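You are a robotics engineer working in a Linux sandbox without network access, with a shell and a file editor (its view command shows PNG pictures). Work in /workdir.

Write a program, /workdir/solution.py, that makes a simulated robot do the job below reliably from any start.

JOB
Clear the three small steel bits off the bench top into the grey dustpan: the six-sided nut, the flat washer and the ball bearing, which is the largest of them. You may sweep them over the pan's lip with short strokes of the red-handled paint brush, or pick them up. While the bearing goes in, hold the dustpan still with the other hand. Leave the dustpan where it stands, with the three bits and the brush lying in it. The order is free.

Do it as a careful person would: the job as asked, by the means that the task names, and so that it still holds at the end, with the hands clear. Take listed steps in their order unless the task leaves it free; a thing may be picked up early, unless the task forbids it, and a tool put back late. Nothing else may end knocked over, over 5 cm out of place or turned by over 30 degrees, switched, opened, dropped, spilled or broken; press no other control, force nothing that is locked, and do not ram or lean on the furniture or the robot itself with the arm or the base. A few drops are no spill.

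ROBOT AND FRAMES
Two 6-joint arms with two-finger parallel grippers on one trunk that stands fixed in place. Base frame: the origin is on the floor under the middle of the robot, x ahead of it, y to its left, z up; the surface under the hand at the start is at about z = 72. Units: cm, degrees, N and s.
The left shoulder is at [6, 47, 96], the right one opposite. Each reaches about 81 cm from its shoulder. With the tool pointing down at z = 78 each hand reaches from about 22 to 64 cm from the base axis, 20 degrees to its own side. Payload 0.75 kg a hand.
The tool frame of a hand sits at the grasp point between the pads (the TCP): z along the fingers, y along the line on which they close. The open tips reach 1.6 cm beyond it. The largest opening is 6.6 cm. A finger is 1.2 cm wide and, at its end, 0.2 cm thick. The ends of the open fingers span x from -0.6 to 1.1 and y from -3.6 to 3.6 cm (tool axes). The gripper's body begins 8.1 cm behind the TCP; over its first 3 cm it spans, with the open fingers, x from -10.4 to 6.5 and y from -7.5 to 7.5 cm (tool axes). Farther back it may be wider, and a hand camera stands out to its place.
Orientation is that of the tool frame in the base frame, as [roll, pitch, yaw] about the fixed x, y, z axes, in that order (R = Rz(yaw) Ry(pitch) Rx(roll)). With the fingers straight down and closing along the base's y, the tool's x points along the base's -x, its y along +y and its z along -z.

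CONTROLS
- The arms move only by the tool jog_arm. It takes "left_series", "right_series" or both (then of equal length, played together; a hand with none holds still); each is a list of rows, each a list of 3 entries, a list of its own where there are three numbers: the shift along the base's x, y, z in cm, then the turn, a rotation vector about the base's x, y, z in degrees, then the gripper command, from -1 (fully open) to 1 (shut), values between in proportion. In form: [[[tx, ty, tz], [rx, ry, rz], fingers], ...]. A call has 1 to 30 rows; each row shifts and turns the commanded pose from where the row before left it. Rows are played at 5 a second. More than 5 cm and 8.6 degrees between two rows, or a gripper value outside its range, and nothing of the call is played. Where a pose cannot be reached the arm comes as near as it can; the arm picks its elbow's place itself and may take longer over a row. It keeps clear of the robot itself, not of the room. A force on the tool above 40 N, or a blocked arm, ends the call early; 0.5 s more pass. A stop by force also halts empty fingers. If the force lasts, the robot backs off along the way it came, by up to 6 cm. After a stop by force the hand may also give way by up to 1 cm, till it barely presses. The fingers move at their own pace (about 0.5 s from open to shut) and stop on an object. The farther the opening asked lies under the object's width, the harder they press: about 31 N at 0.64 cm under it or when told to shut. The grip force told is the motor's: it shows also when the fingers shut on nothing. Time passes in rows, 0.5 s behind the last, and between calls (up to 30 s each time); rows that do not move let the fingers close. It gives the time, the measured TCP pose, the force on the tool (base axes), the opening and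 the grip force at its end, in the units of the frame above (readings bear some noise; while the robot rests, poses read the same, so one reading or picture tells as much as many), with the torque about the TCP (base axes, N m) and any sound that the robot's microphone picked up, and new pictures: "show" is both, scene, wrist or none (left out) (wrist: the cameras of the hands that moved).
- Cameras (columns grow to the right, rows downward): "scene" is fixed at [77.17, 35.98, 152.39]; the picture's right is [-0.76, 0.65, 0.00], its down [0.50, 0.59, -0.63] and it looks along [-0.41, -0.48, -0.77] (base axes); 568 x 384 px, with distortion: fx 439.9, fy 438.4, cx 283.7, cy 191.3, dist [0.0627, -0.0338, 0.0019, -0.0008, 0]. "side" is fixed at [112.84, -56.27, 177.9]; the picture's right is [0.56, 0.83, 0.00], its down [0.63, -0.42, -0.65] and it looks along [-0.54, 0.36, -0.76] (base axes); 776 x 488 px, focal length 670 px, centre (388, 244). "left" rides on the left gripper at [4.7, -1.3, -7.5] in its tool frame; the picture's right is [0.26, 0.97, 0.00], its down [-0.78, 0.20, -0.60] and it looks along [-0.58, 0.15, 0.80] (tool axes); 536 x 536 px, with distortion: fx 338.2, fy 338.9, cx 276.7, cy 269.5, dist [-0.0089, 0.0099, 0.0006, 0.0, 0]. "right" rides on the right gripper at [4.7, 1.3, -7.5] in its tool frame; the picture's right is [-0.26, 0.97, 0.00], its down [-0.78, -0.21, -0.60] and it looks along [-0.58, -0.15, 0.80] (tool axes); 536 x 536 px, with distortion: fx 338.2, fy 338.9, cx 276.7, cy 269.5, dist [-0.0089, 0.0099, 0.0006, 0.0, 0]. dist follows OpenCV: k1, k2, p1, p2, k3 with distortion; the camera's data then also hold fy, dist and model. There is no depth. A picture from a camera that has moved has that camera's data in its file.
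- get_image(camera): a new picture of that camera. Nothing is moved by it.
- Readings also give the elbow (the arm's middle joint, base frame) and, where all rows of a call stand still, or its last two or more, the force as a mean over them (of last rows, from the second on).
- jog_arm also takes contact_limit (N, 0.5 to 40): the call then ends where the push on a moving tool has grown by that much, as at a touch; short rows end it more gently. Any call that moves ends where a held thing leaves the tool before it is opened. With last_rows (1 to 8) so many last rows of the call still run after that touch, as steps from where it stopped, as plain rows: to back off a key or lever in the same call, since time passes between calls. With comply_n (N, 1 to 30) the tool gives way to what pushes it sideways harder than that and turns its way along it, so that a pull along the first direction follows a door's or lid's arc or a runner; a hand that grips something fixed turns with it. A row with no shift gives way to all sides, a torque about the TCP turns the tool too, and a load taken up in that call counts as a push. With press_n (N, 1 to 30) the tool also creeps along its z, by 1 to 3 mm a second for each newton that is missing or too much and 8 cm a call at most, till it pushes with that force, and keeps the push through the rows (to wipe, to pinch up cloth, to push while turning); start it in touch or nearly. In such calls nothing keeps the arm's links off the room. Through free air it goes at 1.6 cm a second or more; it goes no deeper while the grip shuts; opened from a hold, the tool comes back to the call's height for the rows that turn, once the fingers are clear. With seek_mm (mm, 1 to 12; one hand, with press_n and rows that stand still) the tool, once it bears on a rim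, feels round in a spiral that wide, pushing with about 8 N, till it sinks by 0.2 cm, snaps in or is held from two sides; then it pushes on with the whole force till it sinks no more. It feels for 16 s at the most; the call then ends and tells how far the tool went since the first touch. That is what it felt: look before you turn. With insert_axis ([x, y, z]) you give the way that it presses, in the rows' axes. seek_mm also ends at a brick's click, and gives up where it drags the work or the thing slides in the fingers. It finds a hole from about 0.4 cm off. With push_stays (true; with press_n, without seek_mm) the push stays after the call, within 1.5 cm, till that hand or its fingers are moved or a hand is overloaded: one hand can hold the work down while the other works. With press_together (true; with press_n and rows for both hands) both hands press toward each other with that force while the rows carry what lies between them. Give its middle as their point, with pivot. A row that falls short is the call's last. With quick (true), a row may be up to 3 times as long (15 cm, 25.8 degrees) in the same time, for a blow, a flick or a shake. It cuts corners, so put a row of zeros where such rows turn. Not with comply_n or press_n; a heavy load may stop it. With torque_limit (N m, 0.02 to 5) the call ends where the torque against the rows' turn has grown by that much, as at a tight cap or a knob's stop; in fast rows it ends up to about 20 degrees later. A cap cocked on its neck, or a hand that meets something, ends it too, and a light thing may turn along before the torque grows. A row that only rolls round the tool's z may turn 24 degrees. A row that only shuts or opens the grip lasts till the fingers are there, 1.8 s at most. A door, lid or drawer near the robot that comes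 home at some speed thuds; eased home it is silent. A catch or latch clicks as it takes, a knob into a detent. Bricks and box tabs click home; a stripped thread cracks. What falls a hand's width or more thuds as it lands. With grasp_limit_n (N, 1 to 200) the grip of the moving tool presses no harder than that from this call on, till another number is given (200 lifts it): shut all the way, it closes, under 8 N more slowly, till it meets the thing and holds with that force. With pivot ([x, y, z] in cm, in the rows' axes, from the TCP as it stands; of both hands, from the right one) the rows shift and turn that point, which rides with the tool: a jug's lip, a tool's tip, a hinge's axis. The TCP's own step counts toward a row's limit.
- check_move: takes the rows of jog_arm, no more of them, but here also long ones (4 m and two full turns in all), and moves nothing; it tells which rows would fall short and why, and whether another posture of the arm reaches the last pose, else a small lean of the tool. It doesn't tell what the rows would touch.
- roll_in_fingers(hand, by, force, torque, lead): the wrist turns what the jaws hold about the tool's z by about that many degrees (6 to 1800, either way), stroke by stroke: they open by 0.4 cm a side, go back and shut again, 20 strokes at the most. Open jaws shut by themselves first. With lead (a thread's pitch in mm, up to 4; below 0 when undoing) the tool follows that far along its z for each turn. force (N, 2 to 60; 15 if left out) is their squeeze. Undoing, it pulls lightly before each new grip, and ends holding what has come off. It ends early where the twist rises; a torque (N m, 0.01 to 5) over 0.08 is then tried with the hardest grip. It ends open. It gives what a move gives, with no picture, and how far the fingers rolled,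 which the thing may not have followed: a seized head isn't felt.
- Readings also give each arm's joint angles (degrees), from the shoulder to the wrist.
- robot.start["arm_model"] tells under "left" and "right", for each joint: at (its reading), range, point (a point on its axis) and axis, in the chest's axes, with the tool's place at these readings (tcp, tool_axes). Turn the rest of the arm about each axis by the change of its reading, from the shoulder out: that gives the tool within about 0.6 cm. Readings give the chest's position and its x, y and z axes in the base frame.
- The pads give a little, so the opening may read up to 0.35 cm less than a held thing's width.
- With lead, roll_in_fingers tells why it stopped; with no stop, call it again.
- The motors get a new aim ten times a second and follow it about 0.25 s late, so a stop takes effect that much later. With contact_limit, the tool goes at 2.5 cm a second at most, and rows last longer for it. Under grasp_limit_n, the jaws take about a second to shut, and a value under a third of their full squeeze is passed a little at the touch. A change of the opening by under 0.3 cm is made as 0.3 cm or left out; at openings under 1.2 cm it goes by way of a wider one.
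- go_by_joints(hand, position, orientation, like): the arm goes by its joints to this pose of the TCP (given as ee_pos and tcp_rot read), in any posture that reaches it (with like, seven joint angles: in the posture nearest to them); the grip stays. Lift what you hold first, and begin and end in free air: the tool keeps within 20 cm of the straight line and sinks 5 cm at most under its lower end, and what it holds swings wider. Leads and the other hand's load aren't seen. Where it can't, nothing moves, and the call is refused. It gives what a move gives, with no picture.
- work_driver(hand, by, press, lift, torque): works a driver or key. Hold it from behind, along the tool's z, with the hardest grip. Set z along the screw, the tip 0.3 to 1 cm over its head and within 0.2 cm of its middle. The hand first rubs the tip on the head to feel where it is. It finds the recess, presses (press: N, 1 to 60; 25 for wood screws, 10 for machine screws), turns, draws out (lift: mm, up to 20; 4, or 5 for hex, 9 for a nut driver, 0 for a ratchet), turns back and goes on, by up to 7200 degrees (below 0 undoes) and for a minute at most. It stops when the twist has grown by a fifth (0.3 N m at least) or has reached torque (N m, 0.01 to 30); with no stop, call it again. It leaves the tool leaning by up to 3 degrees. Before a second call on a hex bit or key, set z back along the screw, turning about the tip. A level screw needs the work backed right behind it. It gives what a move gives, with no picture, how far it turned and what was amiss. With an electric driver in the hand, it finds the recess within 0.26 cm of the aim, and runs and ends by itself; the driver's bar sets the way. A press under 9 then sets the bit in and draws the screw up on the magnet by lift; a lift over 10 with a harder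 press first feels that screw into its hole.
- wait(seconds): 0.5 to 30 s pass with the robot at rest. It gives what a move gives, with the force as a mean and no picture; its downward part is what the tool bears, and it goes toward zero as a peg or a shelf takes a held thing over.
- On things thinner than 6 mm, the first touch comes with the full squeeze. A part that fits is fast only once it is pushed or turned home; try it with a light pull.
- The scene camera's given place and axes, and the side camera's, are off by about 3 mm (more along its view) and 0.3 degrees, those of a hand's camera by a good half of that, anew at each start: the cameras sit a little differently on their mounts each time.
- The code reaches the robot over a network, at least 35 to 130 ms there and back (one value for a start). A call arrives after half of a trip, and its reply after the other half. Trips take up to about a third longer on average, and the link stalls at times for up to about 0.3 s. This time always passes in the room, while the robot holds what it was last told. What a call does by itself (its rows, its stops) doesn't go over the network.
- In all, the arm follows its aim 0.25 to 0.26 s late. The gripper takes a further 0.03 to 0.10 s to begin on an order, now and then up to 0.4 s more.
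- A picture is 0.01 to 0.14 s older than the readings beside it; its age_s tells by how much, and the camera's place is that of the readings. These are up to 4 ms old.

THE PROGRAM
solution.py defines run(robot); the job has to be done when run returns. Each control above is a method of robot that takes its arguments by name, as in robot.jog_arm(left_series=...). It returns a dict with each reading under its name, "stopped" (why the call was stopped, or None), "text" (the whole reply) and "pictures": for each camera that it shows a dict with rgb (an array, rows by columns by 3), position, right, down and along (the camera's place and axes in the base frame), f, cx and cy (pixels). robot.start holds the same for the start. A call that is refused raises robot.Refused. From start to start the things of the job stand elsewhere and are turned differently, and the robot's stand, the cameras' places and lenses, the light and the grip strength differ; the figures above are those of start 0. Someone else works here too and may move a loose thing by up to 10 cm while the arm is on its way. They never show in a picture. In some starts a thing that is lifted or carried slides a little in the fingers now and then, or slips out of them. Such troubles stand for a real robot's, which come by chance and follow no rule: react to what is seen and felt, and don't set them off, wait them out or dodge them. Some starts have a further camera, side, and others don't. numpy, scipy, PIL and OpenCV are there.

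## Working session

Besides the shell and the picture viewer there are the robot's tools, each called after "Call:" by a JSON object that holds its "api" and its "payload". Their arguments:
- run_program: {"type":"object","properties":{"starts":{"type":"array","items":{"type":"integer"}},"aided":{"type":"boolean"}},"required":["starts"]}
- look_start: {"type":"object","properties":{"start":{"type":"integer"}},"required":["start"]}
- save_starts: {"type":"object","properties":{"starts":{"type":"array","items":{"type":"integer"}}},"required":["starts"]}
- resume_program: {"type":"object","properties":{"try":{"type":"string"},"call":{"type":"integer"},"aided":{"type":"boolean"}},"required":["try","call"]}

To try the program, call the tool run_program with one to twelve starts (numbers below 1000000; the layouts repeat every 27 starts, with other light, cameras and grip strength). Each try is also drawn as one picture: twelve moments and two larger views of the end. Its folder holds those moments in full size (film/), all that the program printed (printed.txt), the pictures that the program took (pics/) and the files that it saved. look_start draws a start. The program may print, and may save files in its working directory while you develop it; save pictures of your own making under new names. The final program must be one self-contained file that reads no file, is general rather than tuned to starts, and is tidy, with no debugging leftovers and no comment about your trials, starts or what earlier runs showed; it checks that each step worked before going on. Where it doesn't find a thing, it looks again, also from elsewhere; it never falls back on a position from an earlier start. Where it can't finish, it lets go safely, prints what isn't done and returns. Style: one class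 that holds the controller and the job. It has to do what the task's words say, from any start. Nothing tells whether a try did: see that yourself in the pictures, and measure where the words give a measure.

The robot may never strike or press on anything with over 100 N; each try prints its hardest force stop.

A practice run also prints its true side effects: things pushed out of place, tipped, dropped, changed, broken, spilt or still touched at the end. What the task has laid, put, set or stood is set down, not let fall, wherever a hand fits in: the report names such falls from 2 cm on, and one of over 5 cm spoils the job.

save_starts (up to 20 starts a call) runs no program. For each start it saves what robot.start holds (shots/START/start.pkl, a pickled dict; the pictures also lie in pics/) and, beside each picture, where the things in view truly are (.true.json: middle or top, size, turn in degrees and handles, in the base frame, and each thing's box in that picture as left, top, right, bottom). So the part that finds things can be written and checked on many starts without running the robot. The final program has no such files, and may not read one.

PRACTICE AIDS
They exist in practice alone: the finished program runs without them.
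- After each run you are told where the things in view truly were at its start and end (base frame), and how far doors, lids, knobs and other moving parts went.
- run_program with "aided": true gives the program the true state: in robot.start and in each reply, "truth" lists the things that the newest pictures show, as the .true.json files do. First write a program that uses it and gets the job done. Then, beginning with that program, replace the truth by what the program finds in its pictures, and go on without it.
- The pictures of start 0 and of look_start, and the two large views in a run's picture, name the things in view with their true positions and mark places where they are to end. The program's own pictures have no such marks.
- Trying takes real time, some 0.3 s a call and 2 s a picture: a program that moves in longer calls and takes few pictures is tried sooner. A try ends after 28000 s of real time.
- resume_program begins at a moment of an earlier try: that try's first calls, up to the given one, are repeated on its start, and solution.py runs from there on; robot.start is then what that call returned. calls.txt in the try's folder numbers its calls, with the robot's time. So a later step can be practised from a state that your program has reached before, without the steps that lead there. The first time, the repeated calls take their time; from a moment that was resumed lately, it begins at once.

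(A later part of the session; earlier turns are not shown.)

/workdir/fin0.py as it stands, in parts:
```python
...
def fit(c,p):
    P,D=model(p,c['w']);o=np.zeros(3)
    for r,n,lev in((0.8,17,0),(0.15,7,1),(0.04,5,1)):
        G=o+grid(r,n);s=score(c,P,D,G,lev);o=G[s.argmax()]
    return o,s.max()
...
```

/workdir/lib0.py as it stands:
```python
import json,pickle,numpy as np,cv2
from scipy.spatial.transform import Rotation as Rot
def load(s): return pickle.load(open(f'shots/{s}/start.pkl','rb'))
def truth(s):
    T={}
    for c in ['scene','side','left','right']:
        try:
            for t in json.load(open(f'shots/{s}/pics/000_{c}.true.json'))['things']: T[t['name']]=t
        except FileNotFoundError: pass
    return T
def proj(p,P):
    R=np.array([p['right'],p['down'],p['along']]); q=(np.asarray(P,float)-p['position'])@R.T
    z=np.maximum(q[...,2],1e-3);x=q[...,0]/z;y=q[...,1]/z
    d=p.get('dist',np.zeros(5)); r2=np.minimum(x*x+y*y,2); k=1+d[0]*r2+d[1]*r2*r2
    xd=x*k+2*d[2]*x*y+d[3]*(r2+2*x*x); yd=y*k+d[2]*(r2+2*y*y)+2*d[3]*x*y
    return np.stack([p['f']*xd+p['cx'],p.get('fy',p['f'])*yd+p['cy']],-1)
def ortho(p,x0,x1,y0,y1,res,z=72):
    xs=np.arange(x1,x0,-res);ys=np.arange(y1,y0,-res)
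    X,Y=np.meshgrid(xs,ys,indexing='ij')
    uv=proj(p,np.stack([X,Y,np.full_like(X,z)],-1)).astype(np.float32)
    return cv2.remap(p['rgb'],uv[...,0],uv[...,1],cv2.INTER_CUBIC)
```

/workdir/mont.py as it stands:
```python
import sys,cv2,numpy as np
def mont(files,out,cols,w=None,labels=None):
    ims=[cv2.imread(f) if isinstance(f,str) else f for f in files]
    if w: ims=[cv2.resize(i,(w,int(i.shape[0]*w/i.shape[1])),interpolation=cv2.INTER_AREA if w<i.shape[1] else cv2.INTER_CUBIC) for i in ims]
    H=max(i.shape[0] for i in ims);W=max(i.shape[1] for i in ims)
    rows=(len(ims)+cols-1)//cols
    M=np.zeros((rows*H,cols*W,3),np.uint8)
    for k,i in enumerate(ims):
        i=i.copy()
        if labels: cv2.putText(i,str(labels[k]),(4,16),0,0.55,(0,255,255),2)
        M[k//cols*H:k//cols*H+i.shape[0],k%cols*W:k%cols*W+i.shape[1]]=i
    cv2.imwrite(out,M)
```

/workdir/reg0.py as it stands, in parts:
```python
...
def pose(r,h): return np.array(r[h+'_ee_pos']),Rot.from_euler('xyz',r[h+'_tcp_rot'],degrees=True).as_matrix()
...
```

View /workdir/v/a.png

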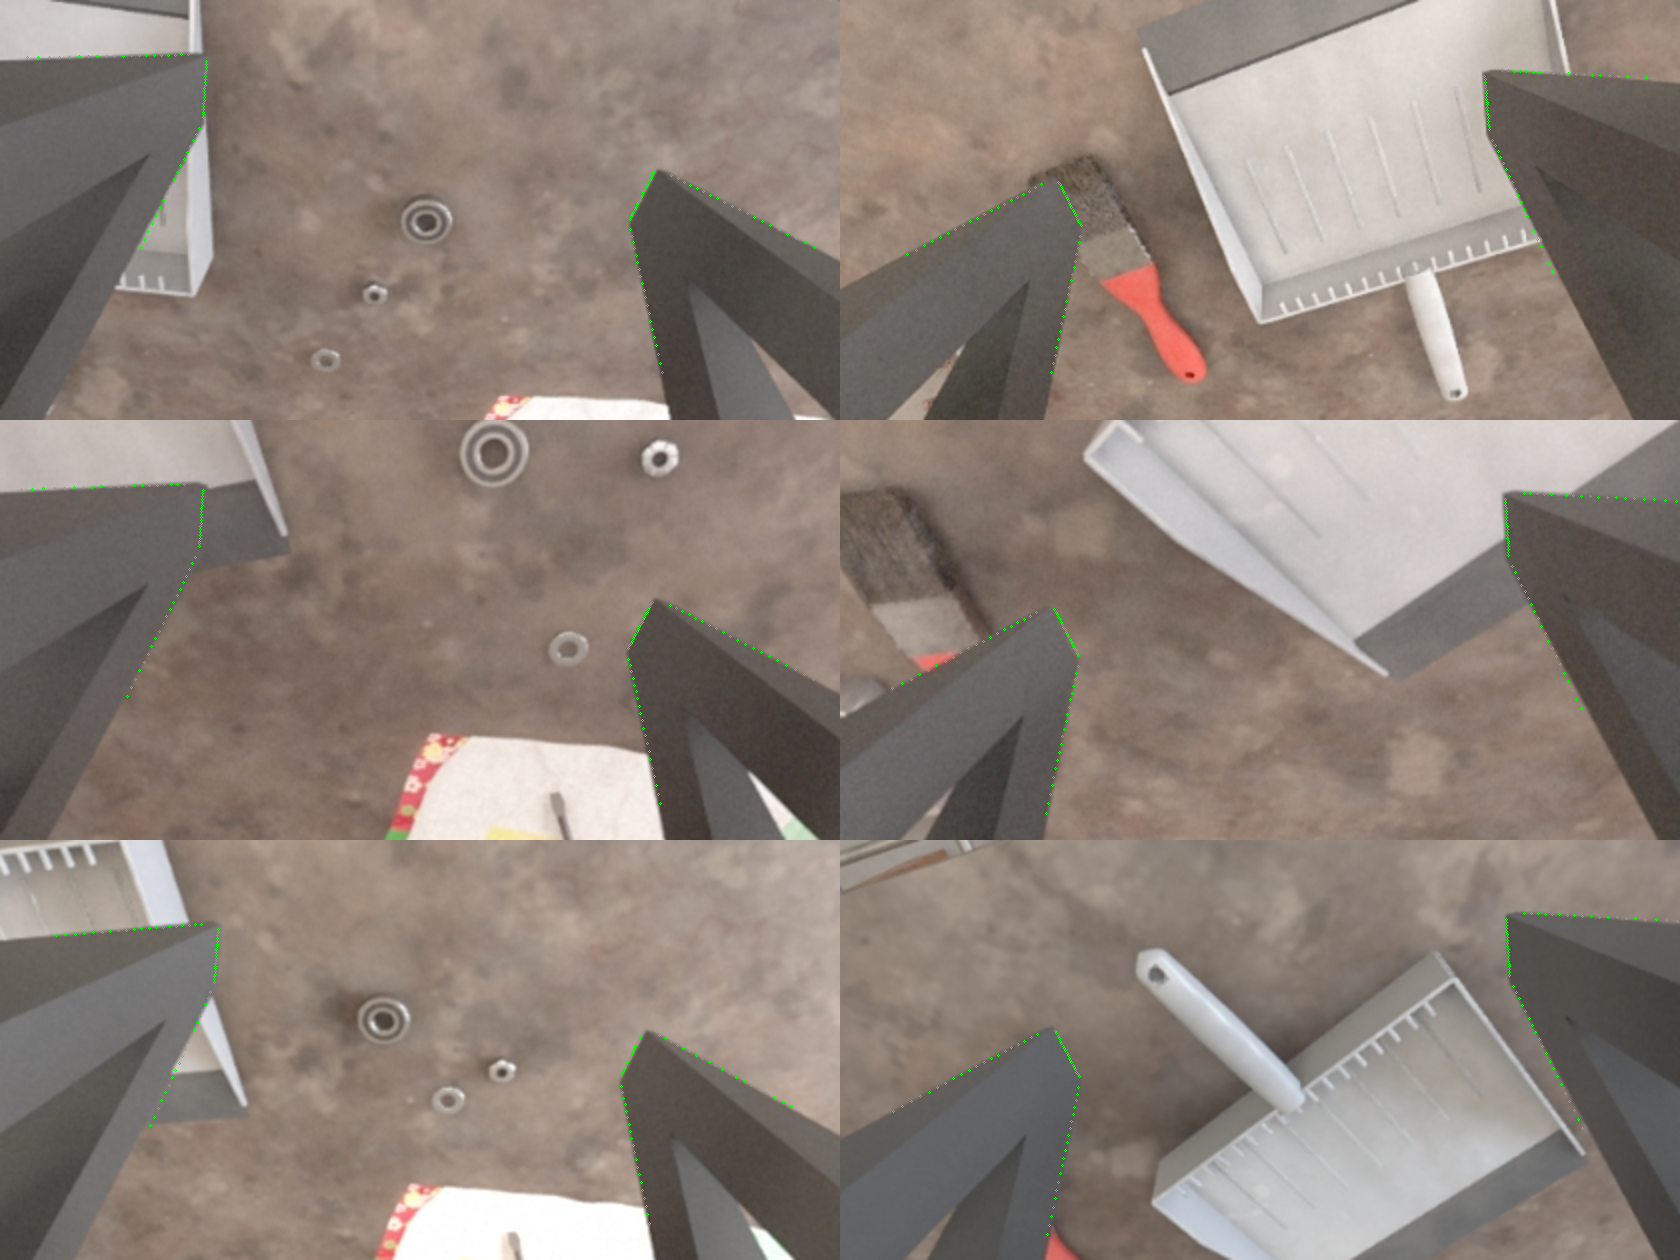

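```bash
cd /workdir
mkdir -p src; cat > src/a_head.py <<'E'
"""Clears the nut, the washer and the ball bearing into the dustpan and lays the brush in with them.

Lengths are in cm and angles in radians, unless they are marked as degrees. A thing's pose is
(x, y, yaw) on the bench; a hand's pose is a position and a rotation matrix.
"""
from types import SimpleNamespace

import cv2
import numpy as np
from scipy.optimize import least_squares
from scipy.spatial.transform import Rotation

BENCH = 72.0
UP = np.array([0.0, 0.0, 1.0])
DOWN = np.diag([-1.0, 1.0, -1.0])

# The map of the bench top, on which pictures are compared.
CELL = 0.2
MAP = np.stack(np.meshgrid(np.arange(14, 90, CELL), np.arange(-62, 62, CELL), [BENCH], indexing="ij"), -1)[:, :, 0]

# The gripper, in tool axes: the middle of the fingertips' end, and the largest opening.
TIP = np.array([0.33, 0.0, 1.6])
OPEN = 6.6

# The dustpan, in its own axes: x runs from the handle to the lip, heights count from the bench.
PAN_BACK, PAN_FLOOR_END, PAN_LIP, PAN_SIDE, PAN_FLOOR = -4.3, 12.5, 17.15, 12.1, 0.3
WALL_X, WALL_TOP = (PAN_BACK, 1.5, PAN_LIP), (5.2, 5.2, 0.7)
HANDLE_X, HANDLE_TOP, HANDLE_HALF = (-17.15, PAN_BACK), (6.4, 5.3), 1.15

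# The brush, in its own axes: x runs from the handle's end to the bristles.
BRUSH_X = (-11.1, -10.3, -8.5, -6.0, -3.5, -2.0, 0.0, 1.6, 11.0)
BRUSH_HALF = (0.3, 1.2, 1.55, 1.35, 1.05, 1.3, 2.1, 2.4, 2.6)
BRUSH_RED_END, BRUSH_THICK = 1.6, 1.7

# The bits: outer radius, radius of the hole, height.
BITS = {"bearing": (1.75, 0.76, 1.1), "washer": (1.2, 0.53, 0.25), "nut": (0.87, 0.43, 0.8)}


# ---------------------------------------------------------------- geometry

def turn(axis, angle):
    """Rotation matrices about the axis 0, 1 or 2, for any array of angles."""
    angle = np.asarray(angle, float)
    i, j = (axis + 1) % 3, (axis + 2) % 3
    out = np.zeros(angle.shape + (3, 3))
    out[..., axis, axis] = 1
    out[..., i, i] = out[..., j, j] = np.cos(angle)
    out[..., j, i] = np.sin(angle)
    out[..., i, j] = -np.sin(angle)
    return out


def matrix(rotvec):
    return Rotation.from_rotvec(rotvec).as_matrix()


def rotvec(rot):
    return Rotation.from_matrix(rot).as_rotvec()


def wrap(angle):
    return (angle + np.pi) % (2 * np.pi) - np.pi


def length(vectors):
    return np.linalg.norm(vectors, axis=-1)


def grid(*axes):
    """All combinations of the axes' values, one a row."""
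    return np.stack(np.meshgrid(*axes, indexing="ij"), -1).reshape(-1, len(axes)).astype(float)


def to_base(poses, points):
    """Points (n, 3) of a thing that lies at poses (..., 3), in the base frame: (..., n, 3)."""
    poses = np.asarray(poses, float)
    origin = poses * [1, 1, 0] + BENCH * UP
    return np.asarray(points, float) @ np.swapaxes(turn(2, poses[..., 2]), -1, -2) + origin[..., None, :]


def to_thing(pose, points):
    """Points of the base frame in the axes of a thing that lies at the pose."""
    return (points - [pose[0], pose[1], BENCH]) @ turn(2, pose[2])


def outline(lines, spacing):
    """Points along straight lines, and the lines' direction at each."""
    points, ways = [], []
    for a, b in np.asarray(lines, float):
        n = max(2, int(length(b - a) / spacing))
        points.append(a + (np.arange(n)[:, None] + 0.5) / n * (b - a))
        ways.append(np.tile((b - a) / length(b - a), (n, 1)))
    return np.vstack(points), np.vstack(ways)


def mirrored(lines):
    return np.concatenate([lines, np.asarray(lines) * [1, -1, 1]])


def climb(score, start, steps):
    """The best point of ever finer grids round the start, and its score; steps holds (step, count) pairs."""
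    best, value = np.asarray(start, float), 0.0
    for step, count in steps:
        points = best + grid(*[np.arange(-count, count + 1) * s if s else [0] for s in step])
        values = score(points, step[0])
        best, value = points[values.argmax()], values.max()
    return best, value

E
cat > src/b_vision.py <<'E'

# ---------------------------------------------------------------- pictures

def blur(image, sigma):
    return cv2.GaussianBlur(image, (0, 0), sigma)


def make_view(picture):
    """A picture with its camera; 'seen' marks the pixels that show the room."""
    axes = matrix(rotvec([picture["right"], picture["down"], picture["along"]]))
    rgb = np.asarray(picture["rgb"], np.float32)
    return SimpleNamespace(
        rgb=rgb, pos=np.array(picture["position"], float), axes=axes, fields={},
        focal=np.array([picture["f"], picture.get("fy", picture["f"])]),
        centre=np.array([picture["cx"], picture["cy"]]), dist=picture.get("dist", np.zeros(5)),
        seen=np.ones(rgb.shape[:2], np.float32))


def shifted(view, about, error):
    """The view with its camera shifted by error[:3] and turned by error[3:] about a point."""
    rot = matrix(error[3:])
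    moved = dict(pos=about + error[:3] + rot @ (view.pos - about), axes=view.axes @ rot.T)
    return SimpleNamespace(**{**vars(view), **moved})


def project(view, points):
    local = (points - view.pos) @ view.axes.T
    depth = np.maximum(local[..., 2], 0.01)
    x, y = local[..., 0] / depth, local[..., 1] / depth
    k1, k2, p1, p2 = view.dist[:4]
    r2 = np.minimum(x * x + y * y, 1.6)
    gain = 1 + k1 * r2 + k2 * r2 * r2
    u = x * gain + 2 * p1 * x * y + p2 * (r2 + 2 * x * x)
    v = y * gain + p1 * (r2 + 2 * y * y) + 2 * p2 * x * y
    return np.clip(np.stack([u, v], -1) * view.focal + view.centre, -3000, 3000).astype(np.float32)


def sample(image, pixels):
    """The image's values at pixels (k, n, 2); zero outside the picture."""
    return cv2.remap(image, pixels, None, cv2.INTER_LINEAR)


def pixels_for(view, place, size):
    """How many pixels a size at a place on the bench measures."""
    return size * view.focal[0] / length(view.pos - [place[0], place[1], BENCH])


def edge_tensor(image, sigma, softness):
    """Edge strength (saturating at 1) with twice the gradient's angle, as two channels."""
    smooth = blur(np.log(image + 8), sigma)
    gx, gy = (cv2.Sobel(smooth, -1, i, 1 - i) * sigma / 8 for i in (1, 0))
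    gx, gy = (g + 1.5 * (g - g.mean(2, keepdims=True)) for g in (gx, gy))
    tensor = np.stack([(gx * gx - gy * gy).sum(2), (2 * gx * gy).sum(2)], -1)
    size = np.sqrt(length(tensor))[..., None]
    return tensor / ((size + softness) * size + 1e-9)


def field(view, kind, sigma):
    """How edgy, how red or how light a grey the picture is, smoothed over sigma pixels."""
    sigma = float(2 ** (np.round(2 * np.log2(np.clip(sigma, 0.7, 16))) / 2))
    if (kind, sigma) not in view.fields:
        if kind == "edge":
            fine = min(sigma, 2.0)
            value = edge_tensor(view.rgb, fine, 0.1)
            value = blur(value, sigma - fine) * np.sqrt(sigma / fine) if sigma > fine else value
        else:
            red, green, blue = np.moveaxis(np.log(blur(view.rgb, 0.6) + 8), 2, 0)
            if kind == "red":
                value = (red - np.maximum(green, blue) - 0.35) / 0.3
            else:
                on_map = project(view, MAP[50:250:5, 150:470:5])
                bench = sample(green, on_map)[sample(view.seen, on_map) > 0.99]
                level = np.percentile(bench, 45) if len(bench) else np.median(green)
                value = np.minimum((green - level - 0.25) / 0.3, (0.45 - np.abs(red - blue)) / 0.15)
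            value = blur(2 * np.clip(value, 0, 1) - 1, sigma)
        view.fields[kind, sigma] = value.astype(np.float32)
    return view.fields[kind, sigma]


def edge_match(view, points, ways, sigma):
    """How well an edge runs along each way at each point (k, n, 3), and whether the point is seen."""
    pixels = project(view, points)
    dx, dy = np.moveaxis(project(view, points + 0.05 * ways) - pixels, -1, 0)
    found = sample(field(view, "edge", sigma), pixels)
    match = (found[..., 0] * (dy * dy - dx * dx) - found[..., 1] * 2 * dx * dy) / (dx * dx + dy * dy + 1e-9)
    return match, sample(view.seen, pixels)


def seen_mean(parts, least):
    """The mean of (values, seen) pairs over their seen points, of which a share of 'least' is expected."""
    total = sum((values * seen).sum(-1) for values, seen in parts)
    count = sum(seen.sum(-1) for _, seen in parts)
    return total / np.maximum(count, least * parts[0][1].shape[-1])


def edge_score(views, shape, poses, tolerance, least=0.4):
    points, ways = to_base(poses, shape[0]), shape[1] @ np.swapaxes(turn(2, poses[:, 2]), 1, 2)
    place = poses.mean(0)
    return seen_mean([edge_match(v, points, ways, pixels_for(v, place, tolerance)) for v in views], least)


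def colour_score(views, kind, shape, poses, tolerance, least=0.6):
    """How well the colour is there at the shape's points of sign +1, and missing at those of -1."""
    points, parts = to_base(poses, shape[0]), []
    for view in views:
        pixels = project(view, points)
        values = sample(field(view, kind, pixels_for(view, poses.mean(0), tolerance)), pixels)
        parts.append((values * shape[1], sample(view.seen, pixels)))
    return seen_mean(parts, least)


def signed(inside, outside):
    return np.vstack([inside, outside]), np.r_[np.ones(len(inside)), -np.ones(len(outside))]


def best_poses(score, poses, count, apart):
    """The best-scoring poses that differ from each other in place or in turn."""
    values = np.concatenate([score(part) for part in np.array_split(poses, len(poses) // 4000 + 1)])
    found = []
    while len(found) < count and values.max() > 0:
        best = poses[values.argmax()]
        found.append(best)
        values[(length(poses[:, :2] - best[:2]) < apart) & (np.abs(wrap(poses[:, 2] - best[2])) < 0.7)] = 0
    return found


def coloured_poses(views, kind, spacing, height, near=None, radius=np.inf):
    """Poses, in all turns, on those places of the bench where one of the views shows the colour."""
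    places = MAP[::int(spacing / CELL), ::int(spacing / CELL)] + height * UP
    shown = np.max([sample(field(v, kind, 1) * v.seen, project(v, places)) for v in views], 0) > 0.3
    if near is not None:
        shown &= length(places[..., :2] - near[:2]) < radius
    yaws = np.radians(np.arange(-180, 180, 10))
    return np.c_[np.repeat(places[shown][:, :2], len(yaws), 0), np.tile(yaws, shown.sum())]


def moved_along(poses, distance):
    return poses + distance * np.stack([np.cos(poses[..., 2]), np.sin(poses[..., 2]), 0 * poses[..., 2]], -1)


# ---------------------------------------------------------------- the dustpan

PAN_EDGES = outline(mirrored([
    [(PAN_FLOOR_END, 0, PAN_FLOOR), (PAN_FLOOR_END, PAN_SIDE, PAN_FLOOR)],
    [(PAN_LIP, 0, 0.05), (PAN_LIP, PAN_SIDE, 0.05)],
    [(PAN_BACK - 0.1, 1.5, WALL_TOP[0]), (PAN_BACK - 0.1, PAN_SIDE, WALL_TOP[0])],
    [(PAN_BACK, PAN_SIDE + 0.1, WALL_TOP[0]), (WALL_X[1], PAN_SIDE + 0.1, WALL_TOP[1])],
    [(WALL_X[1], PAN_SIDE + 0.1, WALL_TOP[1]), (PAN_LIP, PAN_SIDE + 0.1, WALL_TOP[2])],
    [(-15.5, HANDLE_HALF, 5.5), (-5.5, HANDLE_HALF, 4.5)]]), 0.7)
PAN_LIGHT = signed(
    np.vstack([grid([1, 5, 10], [-8, -3, 3, 8], [PAN_FLOOR]), grid(range(-15, -5), [0], [5.3])]),
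    np.vstack([grid([15], [-8, -4, 0, 4, 8], [0.2]), grid([20], [-8, 0, 8], [0]),
               grid([-14, -12, -10], [-4, 4], [5.3]), grid([8, 13], [-17, 17], [0])]))


def fit_pan(views, pose):
    """The dustpan's pose next to a rough one, and how well its edges match (0 to 1)."""
    def score(poses, step):
        return edge_score(views, PAN_EDGES, poses, 0.7 * step)

    return climb(score, pose, [((0.6, 0.6, 0.045), 4), ((0.25, 0.25, 0.018), 2), ((0.08, 0.08, 0.006), 3)])


def find_pan(views):
    def light(poses):
        return colour_score(views, "light", PAN_LIGHT, poses, 0.7)

    poses = moved_along(coloured_poses(views, "light", 1.6, PAN_FLOOR), -5)
    fits = [fit_pan(views, pose) for pose in best_poses(light, poses, 4, 5)] if len(poses) else []
    fits = [(pose, value * max(0, light(pose[None])[0])) for pose, value in fits]
    return max(fits, key=lambda fit: fit[1], default=(None, 0))


# ---------------------------------------------------------------- the brush

def brush_band(inset):
    """Points along both sides of the brush's red handle, at half its height, moved in by the inset."""
    x = np.linspace(-10.3, BRUSH_RED_END - 0.6, 14)
    y = np.interp(x, BRUSH_X, BRUSH_HALF) - inset
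    ends = [(BRUSH_X[0] + inset, 0)] * 2 + [(BRUSH_RED_END - 1.5 * inset, y) for y in (-1.4, -0.5, 0.5, 1.4)]
    flat = np.vstack([np.c_[x, y], np.c_[x, -y], ends])
    return np.c_[flat, np.full(len(flat), BRUSH_THICK / 2)]


BRUSH_ROUGH = signed(brush_band(0.8), brush_band(-1.2))
BRUSH_FINE = signed(brush_band(0.3), brush_band(-0.45))


def find_brush(views, level=0.0, near=None, radius=np.inf):
    """The pose of the brush, lying at a level above the bench, and how well its handle matches (0 to 1)."""
    def score(poses, step=1.0):
        points, signs = BRUSH_ROUGH if step > 0.3 else BRUSH_FINE
        return colour_score(views, "red", (points + level * UP, signs), poses, np.clip(step, 0.2, 0.4), 0.45)

    poses = moved_along(coloured_poses(views, "red", 0.8, level + 1, near, radius + 5), 4)
    steps = [((0.4, 0.4, 0.06), 3), ((0.15, 0.15, 0.025), 3), ((0.05, 0.05, 0.008), 3)]
    fits = [climb(score, pose, steps) for pose in best_poses(score, poses, 3, 4)] if len(poses) else []
    return max(fits, key=lambda fit: fit[1], default=(None, 0))


# ---------------------------------------------------------------- the bits

def ring_scores(view, name, places, cell):
    """How much each of the places (a square-celled grid at the bit's top) looks like the middle of that bit."""
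    outer, hole, _ = BITS[name]
    pixels = project(view, places)
    fine = pixels_for(view, places.mean((0, 1)), cell)
    top = cv2.remap(blur(view.rgb, max(0.3, 0.4 * fine)), pixels, None, cv2.INTER_CUBIC, borderMode=cv2.BORDER_REPLICATE)
    seen = sample(view.seen, pixels)
    tensor = edge_tensor(np.maximum(top, 0), 1.0, 0.05) * seen[..., None]
    half = int((outer + 1) / cell)
    row, column = np.mgrid[-half:half + 1, -half:half + 1] * cell
    radius, angle = np.hypot(row, column), 2 * np.arctan2(row, column)

    def ring(size):
        weight = np.exp(-0.5 * ((radius - size) / max(0.7 * cell, 0.05)) ** 2)
        weight /= weight.sum()
        parts = [cv2.filter2D(tensor[..., i], -1, weight * wave(angle)) for i, wave in enumerate((np.cos, np.sin))]
        return sum(parts) / np.maximum(cv2.filter2D(seen, -1, weight), 0.7)

    rim, inner = np.maximum(ring(outer), 0), np.maximum(ring(hole), 0)
    return (rim ** 2 * inner) ** (1 / 3) - 0.7 * np.maximum(ring(outer + 0.55) - 0.1, 0)

E
cat > t_vis.py <<'E'
import sys,time
exec(open('src/a_head.py').read()+open('src/b_vision.py').read())
from lib0 import load,truth
np.set_printoptions(precision=2,suppress=True,linewidth=200)
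def tp(t): return np.array([*t['centre'][:2],np.radians(t['yaw'])])
def d(a,b): 
    if a is None: return None
    e=a-b;e[2]=np.degrees(wrap(e[2]));return e
for s in range(int(sys.argv[1]),int(sys.argv[2])):
    st=load(s);T=truth(s);o=f'{s} '
    for c in('scene','side'):
        v=make_view(st['pictures'][c]);t0=time.time()
        p,sp=find_pan([v]);t1=time.time();b,sb=find_brush([v])
        o+=f"| pan {d(p,tp(T['dustpan']))} {sp:.2f} br {d(b,tp(T['paint brush']))} {sb:.2f} "
    print(o,f'{t1-t0:.1f} {time.time()-t1:.1f}')
E
python3 t_vis.py 0 40
```

```text
0 | pan [ 0.5   0.19 -0.23] 0.58 br [0.61 0.16 1.97] 0.61 | pan [ 0.11 -0.55  0.45] 0.40 br [ 0.26 -0.39  0.03] 0.62  0.3 0.0
1 | pan [-0.28  0.36  0.42] 0.48 br [ 0.66  0.34 -1.42] 0.60 | pan [-0.46  0.28  0.42] 0.51 br [ 29.86  55.13 145.89] 0.53  0.4 0.1
2 | pan [ 0.72 -0.28 -0.05] 0.44 br [25.49 72.35 23.57] 0.51 | pan [ 0.05 -0.28  0.47] 0.55 br [ 0.4  -0.2   2.28] 0.51  0.3 0.0
3 | pan [-0.92  0.08 -0.64] 0.56 br [15.96 72.85 48.52] 0.52 | pan [-0.35 -0.09  0.05] 0.61 br [-0.59  0.08 -1.54] 0.46  0.3 0.0
4 | pan [-0.42 -0.67 -0.16] 0.44 br [-0.11 -0.78  2.73] 0.44 | pan [-0.17 -0.42 -0.5 ] 0.36 br [ 0.04 -0.38 -0.59] 0.65  0.4 0.0
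5 | pan [-0.71 -0.57 -0.72] 0.42 br [-0.84  0.06  0.  ] 0.71 | pan [0.19 0.05 0.48] 0.49 br [-0.19  0.46 -0.57] 0.77  0.3 0.0
6 | pan [-0.35 -0.34 -0.45] 0.49 br [ 0.01 -0.51  1.49] 0.47 | pan [ 0.01 -0.07 -0.11] 0.62 br [ 0.21 -0.01  0.  ] 0.77  0.3 0.0
7 | pan [-0.39  0.    0.63] 0.55 br [-0.71  0.31  1.13] 0.56 | pan [ 0.11 -0.01 -0.23] 0.33 br [ 2.21 -2.22 -4.63] 0.33  0.3 0.0
8 | pan [-0.69  0.48  0.16] 0.48 br [0.05 0.65 0.45] 0.52 | pan [ 0.23 -1.06 -0.19] 0.29 br [ 0.25 -0.8   0.56] 0.72  0.4 0.0
9 | pan [-0.01  0.31  0.23] 0.52 br [-0.86  0.19 -0.4 ] 0.46 | pan [-0.43  0.05  0.61] 0.46 br [-1.06 -0.06  0.4 ] 0.85  0.3 0.0
10 | pan [ 0.05 -0.05 -0.61] 0.52 br [15.04 64.5  29.8 ] 0.46 | pan [ 0.57 -0.33 -0.12] 0.47 br [ 0.95 -0.5   1.86] 0.41  0.2 0.0
11 | pan [-0.05 -0.55 -0.03] 0.49 br [ 0.25 -0.2   0.5 ] 0.42 | pan [-0.52  0.21  0.14] 0.39 br [0.25 0.05 0.44] 0.65  0.3 0.0
12 | pan [ 0.21 -0.54  0.08] 0.46 br [-0.9 -1.   0. ] 0.59 | pan [-0.19 -0.3   0.77] 0.47 br [-0.95 -0.05  0.97] 0.85  0.3 0.1
13 | pan [ 25.88 -46.16 161.31] 0.16 br [ 10.45  54.91 -33.03] 0.68 | pan [0.27 0.25 0.45] 0.56 br [ 1.34 -0.6  -1.89] 0.55  0.4 0.1
14 | pan [ 0.78 -0.28 -0.3 ] 0.62 br [-0.09 -0.28 -0.54] 0.78 | pan [ 0.27 -0.12  0.05] 0.57 br [ 0.41 -0.73 -0.08] 0.49  0.3 0.0
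15 | pan [-0.68 -0.05  0.56] 0.57 br [-1.16  0.21  1.  ] 0.51 | pan [ 0.22  0.45 -0.47] 0.37 br [-0.36  0.36 -0.43] 0.52  0.3 0.1
16 | pan [0.3  0.3  0.58] 0.57 br [-0.44  0.48 -0.1 ] 0.73 | pan [0.45 0.64 0.58] 0.58 br [ 0.06  0.78 -1.02] 0.41  0.4 0.0
17 | pan [-0.07 -0.2  -0.31] 0.59 br [-0.66 -0.04 -0.03] 0.61 | pan [ 0.09  0.05 -0.31] 0.50 br [-0.51  0.01  0.03] 0.63  0.3 0.0
18 | pan [ 0.32 -0.08 -0.08] 0.34 br [-0.85 -0.15  0.02] 0.74 | pan [-0.04 -0.08 -0.08] 0.42 br [-0.65  0.4   0.02] 0.42  0.3 0.0
19 | pan [ 0.65 -0.07 -0.23] 0.58 br [ 0.15 -0.2  -0.86] 0.52 | pan [-0.08  0.11  0.11] 0.52 br [-0.7   0.25  0.  ] 0.54  0.3 0.1
20 | pan [0.51 0.42 0.  ] 0.46 br [0.65 0.55 0.43] 0.70 | pan [ 0.35 -0.45 -0.34] 0.50 br [ 0.3  -0.4   0.89] 0.60  0.3 0.0
21 | pan [-0.27  0.64 -0.14] 0.45 br [46.31 -8.14 90.86] 0.40 | pan [-0.05 -0.13  0.55] 0.48 br [ 0.26  0.04 -0.11] 0.70  0.3 0.0
22 | pan [ 0.21  0.19 -0.2 ] 0.37 br [-0.95  0.05  0.46] 0.82 | pan [0.03 0.38 0.66] 0.41 br [-0.85  0.35 -1.89] 0.44  0.4 0.0
23 | pan [23.25 43.06 93.87] 0.12 br [-0.   -1.65 -1.46] 0.57 | pan [   2.34   12.64 -179.62] 0.11 br [-0.15  0.05  0.08] 0.77  0.4 0.1
24 | pan [-0.1  -0.27  1.31] 0.36 br [-0.95 -0.05  0.  ] 0.84 | pan [ 0.06  0.24 -0.58] 0.34 br [-1.    0.    0.97] 0.52  0.3 0.0
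25 | pan [-0.72 -1.27 -0.39] 0.57 br [ 0.01 -1.64  2.4 ] 0.48 | pan [-0.12 -0.35 -0.39] 0.36 br [ 0.11  0.11 -0.35] 0.76  0.3 0.1
26 | pan [-0.05 -0.9  -0.34] 0.57 br [ 0.39 -0.82 -0.44] 0.70 | pan [  21.45   33.87 -149.66] 0.19 br [ 0.14 -0.22 -2.33] 0.46  0.3 0.0
27 | pan [-12.74  71.17 -10.23] 0.10 br [-0.19 -0.19 -0.89] 0.60 | pan None 0.00 br [  5.84   0.71 169.82] 0.16  0.0 0.0
28 | pan [ 0.32 -1.03  0.77] 0.59 br [ 0.96 -1.01  3.73] 0.42 | pan [ 0.   -0.22  0.05] 0.52 br [ 0.29  0.17 -1.28] 0.50  0.3 0.0
29 | pan [-0.06 -0.25  0.84] 0.53 br [ 0.66 -0.04  1.1 ] 0.55 | pan [-0.2   0.74 -0.22] 0.51 br [  35.21   74.22 -146.43] 0.49  0.4 0.0
30 | pan [-0.02 -0.18  0.42] 0.55 br [  23.9    -0.26 -103.03] 0.43 | pan [ 0.08 -0.36  0.05] 0.35 br [-0.54  0.08  0.41] 0.61  0.4 0.0
31 | pan [ 0.35  1.02 -0.5 ] 0.42 br [0.54 1.47 0.84] 0.44 | pan [-0.26  0.03 -0.13] 0.47 br [0.09 0.07 0.33] 0.72  0.3 0.0
32 | pan [ 0.49 -0.06  0.31] 0.40 br [0.31 0.51 0.  ] 0.74 | pan [0.03 0.38 0.66] 0.61 br [0.46 0.96 1.43] 0.42  0.3 0.1
33 | pan [-0.09  0.41 -0.45] 0.54 br [0.16 0.29 0.97] 0.56 | pan [  28.59  -43.85 -109.62] 0.08 br [  19.97   71.76 -122.41] 0.52  0.3 0.1
34 | pan [ 0.35  0.64 -0.03] 0.52 br [ 0.01  1.08 -0.59] 0.40 | pan [-0.06 -0.33 -0.23] 0.39 br [-0.64  0.18 -0.59] 0.71  0.3 0.0
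35 | pan [-0.34 -0.38 -0.19] 0.52 br [-0.1  -0.4   1.99] 0.42 | pan [0.22 0.22 0.5 ] 0.38 br [ 0.75 -0.25 -0.53] 0.62  0.3 0.1
36 | pan [-0.45  0.22  0.61] 0.54 br [-1.01  0.19  0.46] 0.81 | pan [ 0.17  0.39 -0.11] 0.56 br [-0.46  0.14 -0.34] 0.64  0.3 0.0
37 | pan [-0.47  0.5  -0.81] 0.50 br [ 20.18  54.01 -74.9 ] 0.46 | pan [-0.47  0.49 -0.81] 0.38 br [ 0.55  0.   -1.46] 0.50  0.3 0.0
38 | pan [0.52 0.13 0.31] 0.53 br [0.8  0.7  0.95] 0.41 | pan [-0.64  0.13  0.31] 0.47 br [0.06 0.01 1.1 ] 0.52  0.3 0.0
39 | pan [-0.03 -0.11  0.42] 0.61 br [28.66 69.62 32.78] 0.55 | pan [ 0.16 -0.49  1.11] 0.32 br [-0.1  -0.45 -0.57] 0.74  0.4 0.1
```

```bash
cd /workdir; cat > t2.py <<'E'
exec(open('src/a_head.py').read()+open('src/b_vision.py').read())
from lib0 import load,truth
from mont import *
np.set_printoptions(precision=2,suppress=True,linewidth=200)
def tp(t): return np.array([*t['centre'][:2],np.radians(t['yaw'])])
ims=[]
for s,c in ((13,'scene'),(23,'scene'),(23,'side'),(27,'scene'),(27,'side'),(26,'side')):
    v=make_view(load(s)['pictures'][c]); ims.append(cv2.resize(v.rgb[...,::-1].astype(np.uint8),(568,384)))
for s,c in ((2,'scene'),(3,'scene'),(21,'scene'),(30,'scene'),(7,'side'),(10,'scene')):
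    v=make_view(load(s)['pictures'][c]);T=truth(s)
    P=to_base(tp(T['paint brush']),grid(np.arange(-14,14,0.05),np.arange(-4.5,4.5,.05),[0.85])).reshape(560,180,3)
    px=project(v,P); a=sample(v.rgb,px)[...,::-1]; r,g,b=np.moveaxis(np.log(blur(v.rgb,.6)+8),2,0); f=sample((r-np.maximum(g,b))*200,px)
    ims.append(np.vstack([a.transpose(1,0,2),np.repeat(f.T[...,None],3,2)]).clip(0,255).astype(np.uint8).copy())
mont(ims,'v/a.png',3)
for s in range(0,40,3):
  o=''
  for c in ('scene','side'):
    v=make_view(load(s)['pictures'][c]);T=truth(s)
    px=project(v,to_base(tp(T['paint brush'])[None],brush_band(0.6))); a=np.log(sample(v.rgb,px)[0]+8)
    px=project(v,to_base(tp(T['paint brush'])[None],brush_band(-2))); b=np.log(sample(v.rgb,px)[0]+8)
    o+=f"{np.percentile(a[:,0]-a[:,1],[20,50,80])} g-b {np.median(a[:,1]-a[:,2]):.2f} out {np.median(b[:,0]-b[:,1]):.2f} {np.median(b[:,1]-b[:,2]):.2f} | "
  print(s,o)
v=make_view(load(3)['pictures']['scene']);print('shelf',np.log(v.rgb[370,200]+8))
E
python3 t2.py
```

```text
0 [0.62 0.88 0.96] g-b 0.09 out 0.17 0.12 | [0.28 0.46 0.75] g-b 0.07 out 0.18 0.11 | 
3 [0.13 0.27 0.5 ] g-b 0.05 out 0.18 0.15 | [0.73 0.99 1.05] g-b 0.08 out 0.20 0.15 | 
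6 [0.79 0.92 1.07] g-b 0.08 out 0.22 0.11 | [0.8  0.93 0.97] g-b 0.04 out 0.15 0.05 | 
9 [0.26 0.43 0.86] g-b 0.10 out 0.17 0.13 | [0.2  0.76 0.93] g-b 0.10 out 0.16 0.12 | 
12 [0.42 0.58 0.8 ] g-b 0.07 out 0.15 0.10 | [0.33 0.85 0.97] g-b 0.02 out 0.18 0.06 | 
15 [0.21 0.4  0.54] g-b 0.02 out 0.08 0.07 | [1.05 1.09 1.14] g-b 0.10 out 0.18 0.12 | 
18 [0.48 0.62 0.88] g-b 0.05 out 0.14 0.08 | [0.36 0.71 0.94] g-b 0.06 out 0.19 0.14 | 
21 [0.44 0.65 0.74] g-b 0.09 out 0.18 0.10 | [0.49 0.74 0.86] g-b 0.11 out 0.19 0.13 | 
24 [0.72 0.98 1.06] g-b 0.13 out 0.21 0.15 | [0.3  0.85 0.97] g-b 0.10 out 0.20 0.14 | 
27 [0.39 0.63 0.8 ] g-b 0.03 out 0.14 0.06 | [0.15 0.21 0.36] g-b 0.08 out 0.10 0.09 | 
30 [0.5  0.69 0.88] g-b 0.07 out 0.20 0.11 | [0.48 0.75 0.92] g-b 0.04 out 0.15 0.07 | 
33 [0.92 0.96 1.01] g-b 0.14 out 0.19 0.17 | [1.08 1.1  1.15] g-b 0.15 out 0.23 0.19 | 
36 [0.71 0.83 0.94] g-b 0.06 out 0.17 0.08 | [0.28 0.77 0.89] g-b 0.03 out 0.14 0.06 | 
39 [0.49 0.66 0.92] g-b 0.13 out 0.24 0.17 | [0.46 0.7  0.82] g-b 0.11 out 0.20 0.14 | 
shelf [5.06 4.56 4.11]
```

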